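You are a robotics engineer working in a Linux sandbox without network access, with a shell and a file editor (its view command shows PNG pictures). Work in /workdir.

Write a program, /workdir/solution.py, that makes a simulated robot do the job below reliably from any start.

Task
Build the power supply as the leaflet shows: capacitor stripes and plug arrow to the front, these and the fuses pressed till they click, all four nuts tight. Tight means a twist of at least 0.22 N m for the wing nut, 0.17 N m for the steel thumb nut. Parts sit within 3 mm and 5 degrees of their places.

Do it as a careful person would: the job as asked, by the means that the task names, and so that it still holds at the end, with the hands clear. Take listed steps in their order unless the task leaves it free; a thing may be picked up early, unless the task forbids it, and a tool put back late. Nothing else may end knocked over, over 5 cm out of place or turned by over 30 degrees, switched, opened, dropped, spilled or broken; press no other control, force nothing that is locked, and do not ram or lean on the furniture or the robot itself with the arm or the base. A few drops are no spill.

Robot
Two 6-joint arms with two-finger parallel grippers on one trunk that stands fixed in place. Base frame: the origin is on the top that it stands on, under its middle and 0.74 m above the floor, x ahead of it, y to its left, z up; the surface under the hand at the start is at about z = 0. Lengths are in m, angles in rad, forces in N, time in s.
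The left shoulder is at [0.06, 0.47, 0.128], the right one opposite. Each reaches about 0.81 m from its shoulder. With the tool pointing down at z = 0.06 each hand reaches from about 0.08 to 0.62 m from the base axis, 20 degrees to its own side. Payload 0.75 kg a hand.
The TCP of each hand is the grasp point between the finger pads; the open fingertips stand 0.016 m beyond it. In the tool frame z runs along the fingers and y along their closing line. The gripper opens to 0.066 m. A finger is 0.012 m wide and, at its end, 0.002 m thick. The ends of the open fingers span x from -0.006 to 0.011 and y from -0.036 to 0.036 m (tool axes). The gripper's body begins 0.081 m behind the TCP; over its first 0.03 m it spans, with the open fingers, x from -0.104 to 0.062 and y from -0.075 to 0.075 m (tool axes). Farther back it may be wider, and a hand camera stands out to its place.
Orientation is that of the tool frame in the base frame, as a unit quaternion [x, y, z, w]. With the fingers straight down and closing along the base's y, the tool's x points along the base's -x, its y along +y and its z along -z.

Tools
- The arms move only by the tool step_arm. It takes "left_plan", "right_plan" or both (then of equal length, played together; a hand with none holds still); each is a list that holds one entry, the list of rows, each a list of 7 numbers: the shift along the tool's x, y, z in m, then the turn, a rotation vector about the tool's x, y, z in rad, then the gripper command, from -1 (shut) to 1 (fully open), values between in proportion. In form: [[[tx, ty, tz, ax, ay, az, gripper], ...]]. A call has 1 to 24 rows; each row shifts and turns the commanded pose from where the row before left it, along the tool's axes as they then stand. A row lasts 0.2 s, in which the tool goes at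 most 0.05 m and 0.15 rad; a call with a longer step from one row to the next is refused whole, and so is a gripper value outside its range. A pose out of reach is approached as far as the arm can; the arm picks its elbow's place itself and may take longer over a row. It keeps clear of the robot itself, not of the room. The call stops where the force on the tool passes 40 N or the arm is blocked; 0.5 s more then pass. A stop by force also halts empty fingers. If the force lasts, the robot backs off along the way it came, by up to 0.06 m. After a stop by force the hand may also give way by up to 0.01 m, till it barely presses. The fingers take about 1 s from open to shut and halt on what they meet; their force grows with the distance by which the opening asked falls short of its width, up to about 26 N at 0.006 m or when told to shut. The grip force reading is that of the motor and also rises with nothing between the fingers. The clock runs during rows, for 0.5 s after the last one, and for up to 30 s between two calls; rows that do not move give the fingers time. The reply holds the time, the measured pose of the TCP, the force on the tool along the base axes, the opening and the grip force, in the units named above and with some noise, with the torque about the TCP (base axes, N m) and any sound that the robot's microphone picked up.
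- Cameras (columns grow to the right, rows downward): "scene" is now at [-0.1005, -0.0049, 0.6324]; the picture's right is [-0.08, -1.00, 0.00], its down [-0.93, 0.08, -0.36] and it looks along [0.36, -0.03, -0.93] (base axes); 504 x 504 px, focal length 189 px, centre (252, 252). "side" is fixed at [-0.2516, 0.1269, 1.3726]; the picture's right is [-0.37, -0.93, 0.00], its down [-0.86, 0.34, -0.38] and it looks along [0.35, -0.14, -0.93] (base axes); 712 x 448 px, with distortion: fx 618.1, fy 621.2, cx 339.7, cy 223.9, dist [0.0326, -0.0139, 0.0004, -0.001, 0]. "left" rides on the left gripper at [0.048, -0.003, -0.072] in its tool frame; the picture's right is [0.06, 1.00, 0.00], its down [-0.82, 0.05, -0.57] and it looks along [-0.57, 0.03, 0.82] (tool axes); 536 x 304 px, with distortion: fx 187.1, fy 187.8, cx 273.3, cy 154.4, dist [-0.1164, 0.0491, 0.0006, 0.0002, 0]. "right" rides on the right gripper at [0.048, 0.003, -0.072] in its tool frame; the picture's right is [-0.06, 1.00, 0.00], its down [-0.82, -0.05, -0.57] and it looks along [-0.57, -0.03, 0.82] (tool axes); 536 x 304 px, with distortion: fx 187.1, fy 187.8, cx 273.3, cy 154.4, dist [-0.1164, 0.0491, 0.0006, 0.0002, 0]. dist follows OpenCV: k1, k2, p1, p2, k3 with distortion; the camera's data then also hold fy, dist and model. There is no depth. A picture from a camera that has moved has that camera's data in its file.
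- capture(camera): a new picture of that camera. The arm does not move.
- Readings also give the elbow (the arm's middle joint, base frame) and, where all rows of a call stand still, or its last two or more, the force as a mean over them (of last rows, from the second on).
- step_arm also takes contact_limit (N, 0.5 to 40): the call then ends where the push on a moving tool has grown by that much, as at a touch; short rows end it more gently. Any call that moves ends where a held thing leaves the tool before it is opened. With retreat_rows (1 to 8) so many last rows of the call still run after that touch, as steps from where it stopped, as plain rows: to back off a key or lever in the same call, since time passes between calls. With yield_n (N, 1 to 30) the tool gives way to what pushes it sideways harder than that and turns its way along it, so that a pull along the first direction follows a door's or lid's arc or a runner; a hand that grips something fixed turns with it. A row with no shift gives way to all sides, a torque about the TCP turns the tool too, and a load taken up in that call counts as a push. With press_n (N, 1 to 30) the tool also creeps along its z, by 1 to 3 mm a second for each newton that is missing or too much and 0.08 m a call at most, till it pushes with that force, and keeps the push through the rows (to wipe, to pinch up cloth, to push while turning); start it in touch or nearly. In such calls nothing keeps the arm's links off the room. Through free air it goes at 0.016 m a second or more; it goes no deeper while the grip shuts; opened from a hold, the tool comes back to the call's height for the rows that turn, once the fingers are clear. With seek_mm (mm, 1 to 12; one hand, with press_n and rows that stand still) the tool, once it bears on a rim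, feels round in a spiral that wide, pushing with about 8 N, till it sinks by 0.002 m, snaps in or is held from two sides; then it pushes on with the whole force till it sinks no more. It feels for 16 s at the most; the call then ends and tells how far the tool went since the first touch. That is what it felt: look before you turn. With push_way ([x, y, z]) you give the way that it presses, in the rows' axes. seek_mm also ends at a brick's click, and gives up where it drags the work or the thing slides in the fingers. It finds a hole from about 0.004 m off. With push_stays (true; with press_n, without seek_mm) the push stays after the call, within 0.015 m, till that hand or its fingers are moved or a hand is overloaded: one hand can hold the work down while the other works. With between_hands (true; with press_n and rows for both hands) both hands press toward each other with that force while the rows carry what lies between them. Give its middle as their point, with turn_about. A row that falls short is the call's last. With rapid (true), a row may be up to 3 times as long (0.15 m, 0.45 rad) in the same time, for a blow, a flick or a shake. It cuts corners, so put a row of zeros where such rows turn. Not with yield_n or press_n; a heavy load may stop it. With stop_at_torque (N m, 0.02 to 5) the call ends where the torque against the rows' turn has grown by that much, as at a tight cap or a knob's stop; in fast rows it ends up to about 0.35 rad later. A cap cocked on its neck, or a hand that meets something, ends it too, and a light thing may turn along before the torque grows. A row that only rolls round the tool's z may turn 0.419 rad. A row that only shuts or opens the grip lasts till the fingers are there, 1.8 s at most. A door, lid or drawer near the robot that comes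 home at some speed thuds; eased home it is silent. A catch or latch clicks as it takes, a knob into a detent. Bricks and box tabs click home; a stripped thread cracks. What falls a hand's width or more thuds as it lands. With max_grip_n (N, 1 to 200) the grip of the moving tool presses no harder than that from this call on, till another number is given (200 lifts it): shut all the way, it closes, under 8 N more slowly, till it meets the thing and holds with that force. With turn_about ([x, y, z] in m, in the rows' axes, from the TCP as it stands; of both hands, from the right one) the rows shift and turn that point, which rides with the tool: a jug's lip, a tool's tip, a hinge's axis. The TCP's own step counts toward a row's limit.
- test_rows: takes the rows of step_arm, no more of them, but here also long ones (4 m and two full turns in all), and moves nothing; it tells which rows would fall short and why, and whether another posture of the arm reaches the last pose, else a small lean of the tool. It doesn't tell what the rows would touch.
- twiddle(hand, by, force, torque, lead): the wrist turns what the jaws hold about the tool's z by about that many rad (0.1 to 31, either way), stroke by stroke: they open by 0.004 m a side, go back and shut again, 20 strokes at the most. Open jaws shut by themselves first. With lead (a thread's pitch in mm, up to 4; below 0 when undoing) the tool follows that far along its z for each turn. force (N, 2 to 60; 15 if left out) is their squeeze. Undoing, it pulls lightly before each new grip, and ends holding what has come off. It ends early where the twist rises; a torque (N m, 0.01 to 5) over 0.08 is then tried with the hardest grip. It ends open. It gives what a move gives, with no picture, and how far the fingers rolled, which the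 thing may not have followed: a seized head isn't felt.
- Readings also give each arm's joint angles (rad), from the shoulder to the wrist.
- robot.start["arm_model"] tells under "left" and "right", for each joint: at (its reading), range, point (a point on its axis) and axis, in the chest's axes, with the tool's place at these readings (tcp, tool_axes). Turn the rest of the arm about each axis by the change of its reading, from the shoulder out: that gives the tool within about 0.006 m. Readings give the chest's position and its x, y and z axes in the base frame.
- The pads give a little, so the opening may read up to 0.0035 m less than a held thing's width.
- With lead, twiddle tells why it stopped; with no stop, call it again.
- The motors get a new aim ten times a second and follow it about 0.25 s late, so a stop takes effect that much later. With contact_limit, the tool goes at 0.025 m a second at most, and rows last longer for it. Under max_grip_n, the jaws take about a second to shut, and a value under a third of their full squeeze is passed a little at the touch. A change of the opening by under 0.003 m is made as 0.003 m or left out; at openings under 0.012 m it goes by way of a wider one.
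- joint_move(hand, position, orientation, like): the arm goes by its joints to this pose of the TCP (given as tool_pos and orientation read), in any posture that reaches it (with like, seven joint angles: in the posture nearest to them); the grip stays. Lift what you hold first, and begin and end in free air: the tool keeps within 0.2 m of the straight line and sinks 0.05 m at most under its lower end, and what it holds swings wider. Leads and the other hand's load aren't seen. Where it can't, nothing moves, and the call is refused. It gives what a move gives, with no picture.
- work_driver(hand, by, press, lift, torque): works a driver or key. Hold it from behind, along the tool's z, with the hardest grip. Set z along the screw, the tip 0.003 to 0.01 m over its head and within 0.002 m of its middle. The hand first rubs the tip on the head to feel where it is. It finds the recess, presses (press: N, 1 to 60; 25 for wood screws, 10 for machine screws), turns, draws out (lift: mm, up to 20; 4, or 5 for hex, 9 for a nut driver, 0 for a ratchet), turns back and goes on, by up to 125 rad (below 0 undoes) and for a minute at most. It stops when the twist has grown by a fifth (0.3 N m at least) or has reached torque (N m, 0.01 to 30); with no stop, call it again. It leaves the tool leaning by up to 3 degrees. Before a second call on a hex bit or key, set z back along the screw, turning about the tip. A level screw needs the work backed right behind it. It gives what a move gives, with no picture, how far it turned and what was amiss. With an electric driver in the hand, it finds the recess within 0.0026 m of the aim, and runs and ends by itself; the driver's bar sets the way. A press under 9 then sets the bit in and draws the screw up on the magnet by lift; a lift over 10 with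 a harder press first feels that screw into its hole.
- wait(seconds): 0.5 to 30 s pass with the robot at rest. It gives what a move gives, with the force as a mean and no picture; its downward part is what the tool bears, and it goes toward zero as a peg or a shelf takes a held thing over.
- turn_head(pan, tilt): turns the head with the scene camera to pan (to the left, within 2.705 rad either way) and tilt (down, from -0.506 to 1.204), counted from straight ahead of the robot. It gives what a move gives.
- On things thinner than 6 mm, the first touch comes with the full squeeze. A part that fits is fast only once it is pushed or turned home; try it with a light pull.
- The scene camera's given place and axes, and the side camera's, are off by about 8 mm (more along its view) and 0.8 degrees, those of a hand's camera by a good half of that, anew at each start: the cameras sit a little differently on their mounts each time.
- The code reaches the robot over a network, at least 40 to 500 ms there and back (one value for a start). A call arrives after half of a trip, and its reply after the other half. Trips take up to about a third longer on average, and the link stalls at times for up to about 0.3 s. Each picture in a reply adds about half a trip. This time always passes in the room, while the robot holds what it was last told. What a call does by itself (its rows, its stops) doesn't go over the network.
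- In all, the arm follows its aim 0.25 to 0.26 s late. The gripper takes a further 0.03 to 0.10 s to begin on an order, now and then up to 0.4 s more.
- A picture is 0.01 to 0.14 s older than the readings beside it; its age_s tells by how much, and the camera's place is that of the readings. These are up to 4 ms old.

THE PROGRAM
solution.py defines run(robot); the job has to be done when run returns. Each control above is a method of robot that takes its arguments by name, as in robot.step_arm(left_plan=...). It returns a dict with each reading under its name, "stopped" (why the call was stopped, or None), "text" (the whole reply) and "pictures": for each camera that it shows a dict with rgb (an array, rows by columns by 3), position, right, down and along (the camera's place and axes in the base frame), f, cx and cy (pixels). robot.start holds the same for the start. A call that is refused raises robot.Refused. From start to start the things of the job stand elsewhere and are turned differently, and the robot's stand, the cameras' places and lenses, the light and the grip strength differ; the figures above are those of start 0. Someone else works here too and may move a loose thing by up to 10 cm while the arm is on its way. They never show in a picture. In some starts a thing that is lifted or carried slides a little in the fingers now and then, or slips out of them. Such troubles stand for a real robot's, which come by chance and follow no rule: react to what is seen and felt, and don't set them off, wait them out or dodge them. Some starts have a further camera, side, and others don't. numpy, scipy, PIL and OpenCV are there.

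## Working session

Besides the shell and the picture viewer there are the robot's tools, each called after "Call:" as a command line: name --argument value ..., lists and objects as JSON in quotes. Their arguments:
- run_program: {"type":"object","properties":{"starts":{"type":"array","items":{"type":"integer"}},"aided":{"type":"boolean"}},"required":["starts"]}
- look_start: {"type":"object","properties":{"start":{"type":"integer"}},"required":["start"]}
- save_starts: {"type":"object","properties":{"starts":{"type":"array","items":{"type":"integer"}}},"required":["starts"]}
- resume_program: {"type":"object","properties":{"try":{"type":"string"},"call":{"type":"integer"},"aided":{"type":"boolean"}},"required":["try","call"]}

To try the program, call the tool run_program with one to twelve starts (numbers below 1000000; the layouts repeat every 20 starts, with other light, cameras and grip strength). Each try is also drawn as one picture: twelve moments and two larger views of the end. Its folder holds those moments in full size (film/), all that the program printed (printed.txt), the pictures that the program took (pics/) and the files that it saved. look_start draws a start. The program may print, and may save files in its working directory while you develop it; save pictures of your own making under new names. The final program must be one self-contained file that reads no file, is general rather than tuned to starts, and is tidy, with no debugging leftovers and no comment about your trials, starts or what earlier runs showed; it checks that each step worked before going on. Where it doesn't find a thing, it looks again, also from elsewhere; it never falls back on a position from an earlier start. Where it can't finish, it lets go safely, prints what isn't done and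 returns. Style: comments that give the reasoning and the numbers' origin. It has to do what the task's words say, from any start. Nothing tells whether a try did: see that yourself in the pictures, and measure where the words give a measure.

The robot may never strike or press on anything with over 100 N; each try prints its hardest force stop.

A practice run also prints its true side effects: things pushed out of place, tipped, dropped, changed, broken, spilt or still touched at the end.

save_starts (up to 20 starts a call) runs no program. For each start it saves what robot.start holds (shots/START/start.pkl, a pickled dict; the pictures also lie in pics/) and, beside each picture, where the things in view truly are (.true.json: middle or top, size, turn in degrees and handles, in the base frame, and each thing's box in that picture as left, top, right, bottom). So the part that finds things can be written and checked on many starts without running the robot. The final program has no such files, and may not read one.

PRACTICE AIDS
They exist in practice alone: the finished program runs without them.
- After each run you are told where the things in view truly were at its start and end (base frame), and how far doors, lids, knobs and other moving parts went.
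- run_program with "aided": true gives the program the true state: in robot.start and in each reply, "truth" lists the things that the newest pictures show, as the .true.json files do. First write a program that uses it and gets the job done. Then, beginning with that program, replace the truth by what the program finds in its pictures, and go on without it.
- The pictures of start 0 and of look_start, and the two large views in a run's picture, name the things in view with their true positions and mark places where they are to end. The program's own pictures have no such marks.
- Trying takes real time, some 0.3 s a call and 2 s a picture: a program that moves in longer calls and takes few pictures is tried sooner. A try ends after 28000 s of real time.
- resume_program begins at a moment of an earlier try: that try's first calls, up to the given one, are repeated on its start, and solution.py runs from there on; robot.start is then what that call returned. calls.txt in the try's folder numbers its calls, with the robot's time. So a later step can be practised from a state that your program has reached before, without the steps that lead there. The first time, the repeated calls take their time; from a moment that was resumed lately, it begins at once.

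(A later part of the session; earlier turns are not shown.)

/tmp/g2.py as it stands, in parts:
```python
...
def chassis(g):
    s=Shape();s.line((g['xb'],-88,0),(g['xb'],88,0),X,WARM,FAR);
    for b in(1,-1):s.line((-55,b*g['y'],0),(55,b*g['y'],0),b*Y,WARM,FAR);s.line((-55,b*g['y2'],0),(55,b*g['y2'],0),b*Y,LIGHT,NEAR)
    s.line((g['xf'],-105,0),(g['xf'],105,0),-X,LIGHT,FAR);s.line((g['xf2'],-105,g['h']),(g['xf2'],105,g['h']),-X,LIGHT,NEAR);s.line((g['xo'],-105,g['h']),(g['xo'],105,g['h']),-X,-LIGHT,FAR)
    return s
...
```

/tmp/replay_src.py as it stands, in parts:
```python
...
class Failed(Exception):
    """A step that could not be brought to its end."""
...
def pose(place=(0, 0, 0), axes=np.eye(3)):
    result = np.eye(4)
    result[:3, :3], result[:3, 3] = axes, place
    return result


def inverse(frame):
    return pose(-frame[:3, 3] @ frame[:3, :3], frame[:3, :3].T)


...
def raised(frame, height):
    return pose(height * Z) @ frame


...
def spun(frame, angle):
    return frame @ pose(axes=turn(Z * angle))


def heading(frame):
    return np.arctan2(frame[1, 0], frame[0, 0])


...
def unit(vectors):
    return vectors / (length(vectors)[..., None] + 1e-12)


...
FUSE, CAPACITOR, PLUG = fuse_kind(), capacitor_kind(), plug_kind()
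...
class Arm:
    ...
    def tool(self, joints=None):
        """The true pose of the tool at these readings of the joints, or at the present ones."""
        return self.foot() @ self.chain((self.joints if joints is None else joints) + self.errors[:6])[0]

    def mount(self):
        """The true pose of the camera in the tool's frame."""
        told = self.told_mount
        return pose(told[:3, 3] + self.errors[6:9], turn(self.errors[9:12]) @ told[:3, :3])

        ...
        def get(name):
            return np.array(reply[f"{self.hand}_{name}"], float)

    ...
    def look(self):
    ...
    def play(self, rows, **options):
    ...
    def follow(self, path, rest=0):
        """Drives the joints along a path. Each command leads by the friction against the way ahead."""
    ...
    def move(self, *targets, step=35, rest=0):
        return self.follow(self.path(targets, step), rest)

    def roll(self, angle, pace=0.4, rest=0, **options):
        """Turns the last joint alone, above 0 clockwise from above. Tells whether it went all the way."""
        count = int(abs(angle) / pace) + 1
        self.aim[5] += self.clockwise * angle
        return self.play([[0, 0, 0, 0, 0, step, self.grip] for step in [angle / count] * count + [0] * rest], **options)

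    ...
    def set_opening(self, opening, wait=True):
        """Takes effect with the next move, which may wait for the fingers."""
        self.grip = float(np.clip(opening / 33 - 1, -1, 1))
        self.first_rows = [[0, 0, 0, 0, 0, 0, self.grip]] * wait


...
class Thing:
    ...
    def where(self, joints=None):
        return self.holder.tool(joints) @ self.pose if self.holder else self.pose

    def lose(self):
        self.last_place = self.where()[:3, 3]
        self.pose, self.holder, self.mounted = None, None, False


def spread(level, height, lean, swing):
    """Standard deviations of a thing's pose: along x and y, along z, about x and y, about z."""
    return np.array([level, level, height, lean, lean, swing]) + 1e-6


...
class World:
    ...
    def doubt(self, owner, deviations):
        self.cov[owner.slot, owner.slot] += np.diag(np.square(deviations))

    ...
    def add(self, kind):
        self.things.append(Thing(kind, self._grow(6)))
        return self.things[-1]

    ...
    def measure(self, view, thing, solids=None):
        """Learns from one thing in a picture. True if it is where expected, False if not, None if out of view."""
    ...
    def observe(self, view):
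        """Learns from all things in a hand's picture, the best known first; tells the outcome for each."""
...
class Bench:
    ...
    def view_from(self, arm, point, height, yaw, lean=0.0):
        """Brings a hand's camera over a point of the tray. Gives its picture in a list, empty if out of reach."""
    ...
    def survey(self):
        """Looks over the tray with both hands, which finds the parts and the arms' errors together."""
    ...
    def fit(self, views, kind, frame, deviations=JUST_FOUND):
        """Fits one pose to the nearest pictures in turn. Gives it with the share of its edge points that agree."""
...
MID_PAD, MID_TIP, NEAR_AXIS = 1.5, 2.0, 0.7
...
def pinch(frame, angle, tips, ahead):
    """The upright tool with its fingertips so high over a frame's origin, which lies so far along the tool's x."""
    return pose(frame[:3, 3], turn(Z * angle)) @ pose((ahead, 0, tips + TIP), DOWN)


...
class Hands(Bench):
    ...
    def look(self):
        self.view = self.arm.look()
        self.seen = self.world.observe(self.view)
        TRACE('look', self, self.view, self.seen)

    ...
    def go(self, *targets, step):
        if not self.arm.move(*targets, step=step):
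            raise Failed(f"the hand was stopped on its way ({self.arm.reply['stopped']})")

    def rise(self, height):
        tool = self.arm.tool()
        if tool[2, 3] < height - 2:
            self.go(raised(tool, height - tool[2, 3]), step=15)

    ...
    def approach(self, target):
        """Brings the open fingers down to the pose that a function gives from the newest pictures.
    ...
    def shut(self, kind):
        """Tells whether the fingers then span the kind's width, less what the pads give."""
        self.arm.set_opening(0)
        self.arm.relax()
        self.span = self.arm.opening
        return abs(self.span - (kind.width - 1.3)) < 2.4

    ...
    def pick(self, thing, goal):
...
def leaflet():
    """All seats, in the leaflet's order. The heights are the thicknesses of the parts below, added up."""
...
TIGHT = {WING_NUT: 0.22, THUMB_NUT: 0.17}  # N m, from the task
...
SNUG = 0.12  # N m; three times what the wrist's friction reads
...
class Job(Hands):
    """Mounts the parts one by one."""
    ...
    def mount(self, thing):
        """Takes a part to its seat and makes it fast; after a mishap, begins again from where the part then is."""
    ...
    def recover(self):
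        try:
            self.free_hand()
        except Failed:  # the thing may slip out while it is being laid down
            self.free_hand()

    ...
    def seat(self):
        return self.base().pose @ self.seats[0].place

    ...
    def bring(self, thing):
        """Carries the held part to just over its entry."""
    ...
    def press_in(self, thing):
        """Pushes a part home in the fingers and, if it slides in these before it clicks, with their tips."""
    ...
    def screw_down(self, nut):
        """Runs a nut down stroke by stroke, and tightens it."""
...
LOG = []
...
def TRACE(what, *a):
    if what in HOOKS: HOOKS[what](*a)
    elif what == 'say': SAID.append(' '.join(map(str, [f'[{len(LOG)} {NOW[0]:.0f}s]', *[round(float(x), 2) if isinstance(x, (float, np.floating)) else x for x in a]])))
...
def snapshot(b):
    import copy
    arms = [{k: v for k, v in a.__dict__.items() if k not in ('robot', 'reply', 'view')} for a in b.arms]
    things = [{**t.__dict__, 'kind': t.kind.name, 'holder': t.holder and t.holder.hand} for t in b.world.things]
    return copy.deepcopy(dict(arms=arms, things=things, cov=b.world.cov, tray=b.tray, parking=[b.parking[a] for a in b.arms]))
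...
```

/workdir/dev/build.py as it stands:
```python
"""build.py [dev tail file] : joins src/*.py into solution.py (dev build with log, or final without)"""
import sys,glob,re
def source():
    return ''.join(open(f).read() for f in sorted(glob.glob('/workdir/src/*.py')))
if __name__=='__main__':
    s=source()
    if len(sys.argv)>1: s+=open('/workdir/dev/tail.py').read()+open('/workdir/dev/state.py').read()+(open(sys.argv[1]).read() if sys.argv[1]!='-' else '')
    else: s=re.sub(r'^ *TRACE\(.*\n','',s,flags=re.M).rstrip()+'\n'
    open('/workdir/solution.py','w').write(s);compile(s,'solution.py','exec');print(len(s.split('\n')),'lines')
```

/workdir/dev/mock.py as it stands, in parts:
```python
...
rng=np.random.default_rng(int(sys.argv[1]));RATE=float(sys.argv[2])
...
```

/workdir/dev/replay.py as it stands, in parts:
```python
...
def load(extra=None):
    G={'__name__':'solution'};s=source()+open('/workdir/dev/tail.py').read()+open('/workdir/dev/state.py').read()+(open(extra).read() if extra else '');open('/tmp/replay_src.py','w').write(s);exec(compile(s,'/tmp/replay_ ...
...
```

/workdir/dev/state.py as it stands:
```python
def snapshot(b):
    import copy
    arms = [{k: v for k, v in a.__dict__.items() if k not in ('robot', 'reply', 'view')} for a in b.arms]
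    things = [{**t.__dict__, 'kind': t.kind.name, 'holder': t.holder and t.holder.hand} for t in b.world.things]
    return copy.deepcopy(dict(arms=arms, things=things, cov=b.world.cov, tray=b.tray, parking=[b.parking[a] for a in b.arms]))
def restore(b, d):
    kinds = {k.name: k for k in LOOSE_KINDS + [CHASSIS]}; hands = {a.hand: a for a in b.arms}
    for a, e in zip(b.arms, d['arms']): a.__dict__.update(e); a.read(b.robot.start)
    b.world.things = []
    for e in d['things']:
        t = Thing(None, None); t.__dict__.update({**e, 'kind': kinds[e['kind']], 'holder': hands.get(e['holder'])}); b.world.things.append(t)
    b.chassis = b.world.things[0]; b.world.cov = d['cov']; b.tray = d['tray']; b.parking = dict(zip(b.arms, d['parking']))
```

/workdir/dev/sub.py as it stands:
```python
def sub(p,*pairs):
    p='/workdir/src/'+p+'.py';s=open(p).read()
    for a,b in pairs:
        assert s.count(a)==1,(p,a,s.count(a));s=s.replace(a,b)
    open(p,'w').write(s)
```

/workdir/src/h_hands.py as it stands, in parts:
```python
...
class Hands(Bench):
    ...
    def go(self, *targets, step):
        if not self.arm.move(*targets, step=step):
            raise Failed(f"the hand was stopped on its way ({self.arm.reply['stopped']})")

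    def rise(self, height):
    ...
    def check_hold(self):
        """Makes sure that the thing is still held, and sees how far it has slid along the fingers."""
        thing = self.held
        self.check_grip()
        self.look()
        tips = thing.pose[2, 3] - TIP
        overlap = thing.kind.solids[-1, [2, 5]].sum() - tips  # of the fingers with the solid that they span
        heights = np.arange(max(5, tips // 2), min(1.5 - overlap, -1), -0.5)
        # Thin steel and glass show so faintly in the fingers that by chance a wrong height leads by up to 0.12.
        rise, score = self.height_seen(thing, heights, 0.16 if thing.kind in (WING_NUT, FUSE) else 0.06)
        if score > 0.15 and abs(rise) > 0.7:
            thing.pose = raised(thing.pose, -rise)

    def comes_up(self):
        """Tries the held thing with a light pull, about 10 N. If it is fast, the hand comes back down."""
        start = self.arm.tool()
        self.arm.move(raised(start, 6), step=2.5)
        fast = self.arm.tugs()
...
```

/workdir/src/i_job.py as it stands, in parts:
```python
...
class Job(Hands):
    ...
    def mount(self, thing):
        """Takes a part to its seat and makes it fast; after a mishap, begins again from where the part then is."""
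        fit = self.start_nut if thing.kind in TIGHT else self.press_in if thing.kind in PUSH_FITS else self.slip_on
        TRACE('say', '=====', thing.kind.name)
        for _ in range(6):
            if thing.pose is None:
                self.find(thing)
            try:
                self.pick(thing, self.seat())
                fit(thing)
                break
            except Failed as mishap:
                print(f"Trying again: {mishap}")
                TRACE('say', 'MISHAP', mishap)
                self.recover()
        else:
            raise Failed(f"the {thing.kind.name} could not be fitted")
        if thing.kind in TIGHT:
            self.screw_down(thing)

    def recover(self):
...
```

View /tmp/o.png

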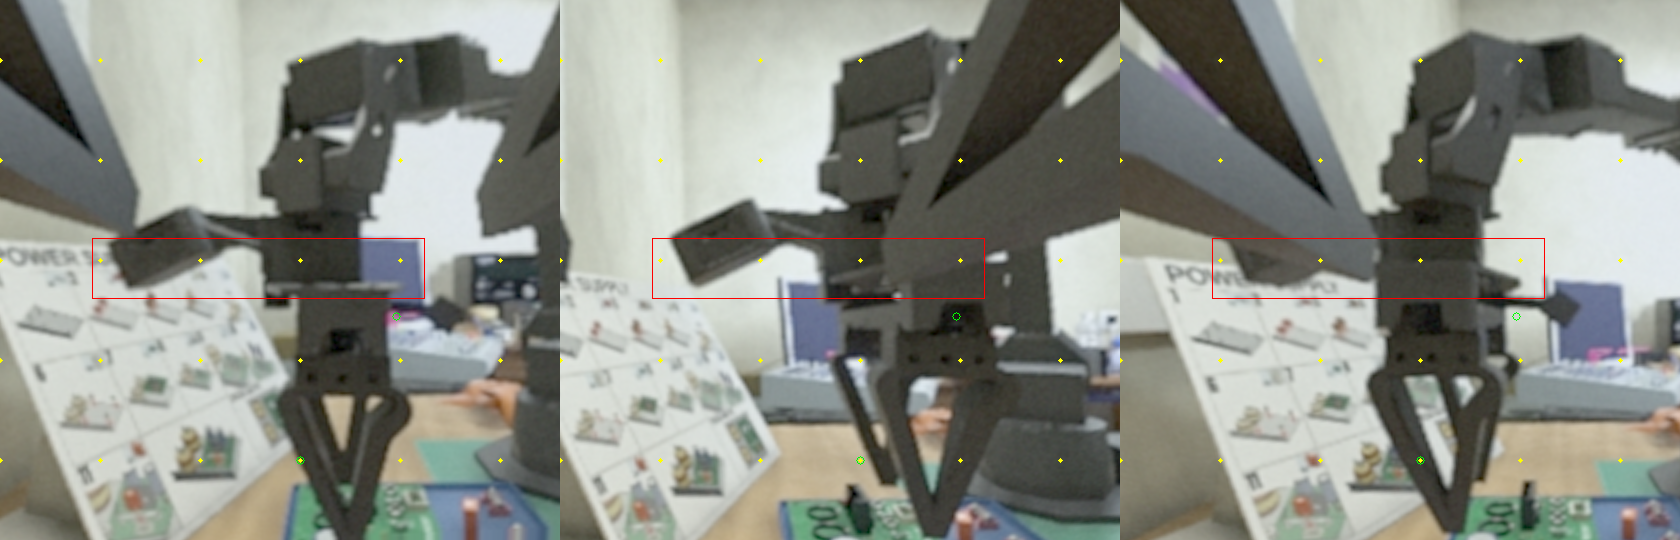

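```bash
cd /workdir && export OMP_NUM_THREADS=1; python3 - <<'E'
import pickle
start,L=pickle.load(open('runs/016_start18/log.pkl','rb'))
seen=set()
import glob
for d in sorted(glob.glob('runs/016_*'))[:4]:
  start,L=pickle.load(open(d+'/log.pkl','rb'))
  for e in L:
    for t in e[2].get('truth',[]):
        if t['tilt']>80 and (t['name'],t['tilt']//30) not in seen: seen.add((t['name'],t['tilt']//30));print(t)
E
cat dev/sub.py; cat dev/mock.py | head -80
```

```text
{'name': 'steel thumb nut', 'centre': [0.21, -0.042, 0.037], 'size': [0.024, 0.023, 0.014], 'yaw': -142.0, 'tilt': 180, 'foot_top_z': [0.03, 0.044]}
{'name': 'steel thumb nut', 'centre': [0.229, -0.14, 0.016], 'size': [0.024, 0.023, 0.014], 'yaw': 76.0, 'tilt': 90, 'foot_top_z': [0.002, 0.031]}
{'name': 'blue capacitor', 'centre': [0.357, -0.138, 0.02], 'size': [0.025, 0.025, 0.04], 'yaw': 75.0, 'tilt': 84, 'foot_top_z': [0.005, 0.034]}
{'name': 'blue capacitor', 'centre': [0.355, -0.048, 0.018], 'size': [0.025, 0.025, 0.04], 'yaw': 180.0, 'tilt': 90, 'foot_top_z': [0.002, 0.033]}
def sub(p,*pairs):
    p='/workdir/src/'+p+'.py';s=open(p).read()
    for a,b in pairs:
        assert s.count(a)==1,(p,a,s.count(a));s=s.replace(a,b)
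    open(p,'w').write(s)
"""mock.py SEED [trouble rate]: the job's logic on a crude stand-in for the robot (catches Python errors only)"""
import sys;sys.path.insert(0,'/workdir/dev')
from surv import *
rng=np.random.default_rng(int(sys.argv[1]));RATE=float(sys.argv[2])
START=pickle.load(open('/workdir/runs/013_start3/log.pkl','rb'))[0]
ERROR_SPREAD*=1e-3
class T:
    def __init__(s,k,q):s.kind=k;s.pose=pose(q[:3],turn(Z*np.radians(q[3] if len(q)>3 else 0)));s.turned=0;s.clicked=False
TH=[T(CHASSIS,(266,-15,14))]+[T(k,q) for k in LOOSE_KINDS for q in TRUE[k.name]]
def rest(t,p):
    for s in leaflet():
        f=(TH[0] if s.base is CHASSIS else TH[1]).pose@s.place
        if s.kind is t.kind and length(f[:2,3]-p[:2])<8:
            if length(f[:2,3]-p[:2])>2 and t.pose[2,3]>f[2,3]+s.entry-.5:return f[2,3]+s.entry
            return f[2,3]+(5.5*max(1-t.turned/38,0) if t.kind in TIGHT else PUSH_FITS[t.kind][0]*(not t.clicked) if t.kind in PUSH_FITS else 0)
    return FLOOR+t.kind.rests[0 if any(length(p[:2]-q[:2])<4 for q in TRUE[t.kind.name]) else -1]
class Fake:
    start=START
    class Refused(Exception):pass
    def __init__(s):
        s.A={h:Arm(s,h) for h in('left','right')};s.o=dict(START);s.o['pictures']={};s.t=0
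        for h,a in s.A.items():a.cmd=a.chain(a.aim)[0];a.cam=inverse(a.told)@View(START['pictures'][h]).told;a.held=None
    def step_arm(s,stop_at_torque=None,**k):
        (h,(rows,)),=k.items();h=h[:-5];a=s.A[h];o=dict(s.o);o['stopped']=None;tq=0.04;assert 0<len(rows)<=24
        for r in rows:
            r=np.array(r);roll=not r[:5].any();assert length(r[:3])<=.05 and length(r[3:6])<=(.419 if roll else .15) and abs(r[6])<=1
            s.t+=.2;a.cmd=nudged(a.cmd,np.r_[r[:3]*1000,r[3:6]]);q=a.solve(a.cmd,a.joints);sag,fr=a.lag(q);a.joints=np.clip(a.joints,q-sag-fr,q-sag+fr);assert abs(a.joints[5])<3.05
            F=a.tool();want=(r[6]+1)*33;near=[t for t in TH[1:] if length(t.pose[:2,3]-F[:2,3])<6 and F[2,3]-TIP<t.pose[2,3]+t.kind.top];near.sort(key=lambda t:-t.pose[2,3]);t=a.held;over=0
            if t and want>a.opening:t.pose[2,3]=rest(t,t.pose[:3,3]);a.held=None
            elif t:
                P=F@a.rel;over=rest(t,P[:3,3])-P[2,3];on=t.kind in TIGHT and abs(P[1,3])<130 and (over>-.1 or t.turned)
                if on and roll:
                    t.turned=max(t.turned+r[5],0);tq+=max(t.turned-38,0)*.6
                    if stop_at_torque and tq>.16:o['stopped']='torque';a.cmd=F;break
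                if t.turned:t.pose[2,3]=rest(t,t.pose[:3,3])
                else:t.pose=raised(P,max(over,0))
                if over<-8 and abs(P[1,3]+15)>150 and rng.random()<RATE/10:
                    if rng.random()<.5:a.opening-=2.5
                    else:t.pose[2,3]=rest(t,P[:3,3]);a.held=None;a.opening=0;o['stopped']='left';a.cmd=F;break
            elif near and want<near[0].kind.width<a.opening:a.held=near[0];a.rel=inverse(F)@near[0].pose;a.rel[1,3]=0;a.opening=near[0].kind.width-1.2
            elif near and a.opening<1:t=near[0];over=t.pose[2,3]+t.kind.top+TIP-F[2,3]
            if not a.held:a.opening=want
            if over>0:
                J=a.jacobian(a.joints,F[:3,3])[2];a.joints=a.joints+J/STIFFNESS*over/(J@(J/STIFFNESS))
                if a.held and not t.turned:t.pose=a.tool()@a.rel
                if t.kind in PUSH_FITS and over>6 and not t.clicked and rng.random()<.25-RATE*.6:t.clicked=True;o['heard']='snap'
        F=a.tool();s.t+=.9
        u={'time_s':s.t,h+'_tool_pos':F[:3,3]/1000,h+'_orientation':Rotation.from_matrix(F[:3,:3]).as_quat(),h+'_joint angles':np.insert(a.joints,2,0),h+'_grip_width':a.opening/1000,h+'_contact_force':[0,0,8 if over>0 else 0],h+'_torque':[0,0,tq+rng.normal()*.02]};s.o.update(u);o.update(u);o['text']='time_s';return o
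    def capture(s,camera):
        a=s.A[camera];F=a.tool()@a.cam;s.t+=.6
        return dict(text='',pictures={camera:{**START['pictures'][camera],'position':F[:3,3]/1000,'right':F[:3,0],'down':F[:3,1],'along':F[:3,2]}})
def nearest(kind,f):return min((t for t in TH if t.kind is kind),key=lambda t:length(t.pose[:3,3]-f[:3,3]))
def sight(w,view,kind,f,prior,solids):
    if length(w.camera(view)[:3,3]-f[:3,3])>200+2.5*kind.radius:return None
    t=nearest(kind,f)
    if kind.radius<30 and 25<length(view.arm.tool()[:3,3]-t.pose[:3,3])<75 and abs(f[1,3]+15)>150 and t.pose[2,3]<17 and rng.random()<RATE/5:t.pose[:2,3]+=(14,14);t.pose[2,3]=rest(t,t.pose[:3,3])
    d=carry(inverse(f),t.pose[:3,3]);I=np.diag([4,4,4,1,1,1e4*(kind is CHASSIS)])
    return Sight(np.linalg.solve(I+np.linalg.inv(prior),I@np.r_[d,0,0,wrapped(heading(t.pose)-heading(f))]),I,40*(length(d)<8+kind.radius/5),40)
World.sight=sight
World.matches=lambda w,v,t,F:np.array([.5*np.exp(-length(nearest(t.kind,f).pose[:3,3]-f[:3,3])**2/4) for f in F])
World.tumbled=lambda w,v,k,f:f
World.candidates=lambda w,views,kind,area,h,n,l=0:[(1,t.pose.copy()) for t in TH if t.kind is kind and abs(t.pose[2,3]-h)<2 and (t.pose[:2,3]>area.min(0)-2).all() and (t.pose[:2,3]<area.max(0)+2).all()]
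G['run'](Fake());open('/tmp/said.txt','w').write('\n'.join(SAID))
if 'Traceback' in ''.join(SAID):print([s for s in SAID if 'Traceback' in s][0][-1200:])
```

```bash
cd /workdir && export OMP_NUM_THREADS=1 OPENBLAS_NUM_THREADS=1 && python3 - <<'E'
import sys
sys.path.insert(0,'dev')
from sub import sub
sub('h_hands',
('''        if not self.arm.move(*targets, step=step):
            raise Failed(f"the hand was stopped on its way ({self.arm.reply['stopped']})")
''','''        """Moves through free air. A call that ends short with nothing in the way is taken up again."""
        for _ in range(3):
            if self.arm.move(*targets, step=step):
                return
            if self.arm.reply["stopped"]:
                raise Failed(f"the hand was {self.arm.reply['stopped']}")
        raise Failed("the hand fell short of its goal")
'''),
('''        """Makes sure that the thing is still held, and sees how far it has slid along the fingers."""
''','''        """Makes sure that the thing is still held, and sees how it has slid in the fingers."""
'''),
('''            thing.pose = raised(thing.pose, -rise)
''','''            thing.pose = raised(thing.pose, -rise)
        if thing.kind is CAPACITOR:  # it can twist as well, and neither the pads nor its ring square it
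            self.world.doubt(thing, spread(0.05, 0.5, 0.002, 0.12))
            self.world.measure(self.view, thing)
            TRACE('say', '  twist', heading(thing.pose) * 57.3, thing.pose[:3, 3])
'''))
sub('i_job',
('''                self.pick(thing, self.seat())
                fit(thing)
                break
            except Failed as mishap:
                print(f"Trying again: {mishap}")
                TRACE('say', 'MISHAP', mishap)
                self.recover()
        else:
            raise Failed(f"the {thing.kind.name} could not be fitted")
        if thing.kind in TIGHT:
            self.screw_down(thing)
''','''                if not fitted:
                    self.pick(thing, self.seat())
                    fit(thing)
                    fitted = True
                if thing.kind in TIGHT:
                    self.screw_down(thing)
                if thing.kind is CAPACITOR:
                    self.square(thing)
                return
            except Failed as mishap:
                print(f"Trying again: {mishap}")
                TRACE('say', 'MISHAP', mishap)
                self.recover()
        raise Failed(f"the {thing.kind.name} could not be fitted")
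'''),
('''        TRACE('say', '=====', thing.kind.name)
''','''        fitted = False
        TRACE('say', '=====', thing.kind.name)
'''),
('''    # Nuts
''','''    def square(self, thing):
        """Twists a capacitor in its ring if its stripe is seen to be off by more than 3 of the 5 degrees allowed."""
        arm, kind = self.arm, thing.kind
        for _ in range(4):
            self.world.doubt(thing, spread(0.3, 0.3, 0.002, 0.12))
            self.look()
            error = heading(inverse(self.seat()) @ thing.pose)
            TRACE('say', '  square', self.seen[thing], error * 57.3)
            if abs(error) < np.radians(3):
                return
            arm.set_opening(kind.width + 8)
            angle = heading(arm.tool()) + np.pi
            self.approach(lambda: pinch(thing.pose, angle, kind.tips, MID_PAD))
            self.shut(kind)
            arm.roll(error, pace=0.05, rest=1, stop_at_torque=2 * SNUG)
            TRACE('say', '  twisted', (heading(arm.tool()) + np.pi - angle) * 57.3, arm.torque)
            arm.set_opening(kind.width + 8)
            self.go(raised(arm.tool(), 30), step=6)
        raise Failed(f"the {kind.name} sits askew")

    # Nuts
'''))
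E
cat > dev/exp_drop3.py <<'E'

DROPS = []
def drop(job, thing, share):
    arm = job.arm; move = arm.move
    def cut(*targets, step=35, rest=0):
        if step != 25: return move(*targets, step=step, rest=rest)
        path = arm.path(targets, step); k = min(int(share * len(path)) + 1, len(path)); play = arm.play
        def opened(rows):
            rows = rows + [[0, 0, 0, 0, 0, 0, -1] for _ in range(max(k + 2 - len(path), 0))]
            arm.grip = min((arm.opening + 4) / 33 - 1, 1)
            for r in rows[-3:]: r[6] = arm.grip
            return play(rows)
        arm.play = opened
        try: arm.follow(path[:k + 2])
        finally: del arm.play
        raise Failed('dropped on purpose')
    arm.move = cut
    try: job.bring(thing)
    finally: del arm.move
def experiment(robot):
    seed = int(abs(robot.start['left_contact_force'][2] * 1000 + robot.start['pictures']['scene']['rgb'].sum())); rng = np.random.default_rng(seed)
    job = Job(robot); job.survey(); S = leaflet()
    if rng.random() < 0.25: plan = [(0, 0), (1, 0), (2, 0), (3, 0), (6, 1), (7, 1), (11, 1), (10, 1), (8, 1), (9, 1), (13, 1), (14, 1)]
    else: plan = [(8, 0), (9, 0), (10, 0), (11, 0), (12, 0), (17, 2), (13, 1), (14, 1), (18, 1), (19, 1)]
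    used = []
    for i, fall in plan:
        job.seats = [S[i]]; thing = next(t for t in job.world.things if t.kind is S[i].kind and t not in used); used.append(thing)
        try:
            if fall == 2:
                place = S[i].place; off = rng.choice([-14, -7, 5, 9]); S[i].place = spun(place, np.radians(off)); square = job.square; TRACE('say', 'OFF BY', off)
                def undo(t):
                    S[i].place = place; square(t)
                job.square = undo
                try: job.pick(thing, job.seat()); job.press_in(thing); undo(thing)
                except Failed as e: TRACE('say', 'MISHAP', e); job.recover()
                continue
            if not fall: job.mount(thing); continue
            TRACE('say', '=====', thing.kind.name)
            first = len(LOG); before = thing.pose[:3, 3].copy()
            job.pick(thing, job.seat()); drop(job, thing, rng.uniform(0.05, 0.55))
        except Failed as e:
            TRACE('say', 'MISHAP', e); arm = job.arm; held = job.held
            if not held: job.rise(110); continue
            was = thing.where(); job.held = None; thing.lose(); arm.push = 0; arm.set_opening(arm.opening + 8); job.rise(110); arm.set_opening(66, wait=False)
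            n0 = len(LOG); spot = thing.last_place + 30 * unit(before - thing.last_place); middle = job.chassis.pose[:3, 3]
            centre = np.array([np.clip(spot[0], middle[0] - 30, middle[0] + 30), spot[1], 0])
            for x, y, yaw in ((0, 50, -0.9), (-50, 0, 0), (50, 0, 0), (0, -50, 0.9)):
                for view in job.view_from(arm, centre + (x, y, 0), 110, yaw): job.world.observe(view)
            for yaw in (1.3, 0, -1.3):
                for view in job.view_from(arm, spot, 90, yaw): job.world.observe(view)
            DROPS.append(dict(index=job.world.things.index(thing), kind=thing.kind.name, first=first, n0=n0, n1=len(LOG), was=was, before=before, state=snapshot(job)))
            pickle.dump(DROPS, open('drops.pkl', 'wb'))
        except TypeError: pass
E
time python3 dev/mock.py 1 0.1 | tail -5; python3 dev/build.py dev/exp_drop3.py
```

```text
Trying again: the hand was left
Trying again: the hand was left
The power supply is built.
end 691 1158.9000000000617 16
1960 lines
real	0m16.250s
user	0m16.161s
sys	0m0.072s
```

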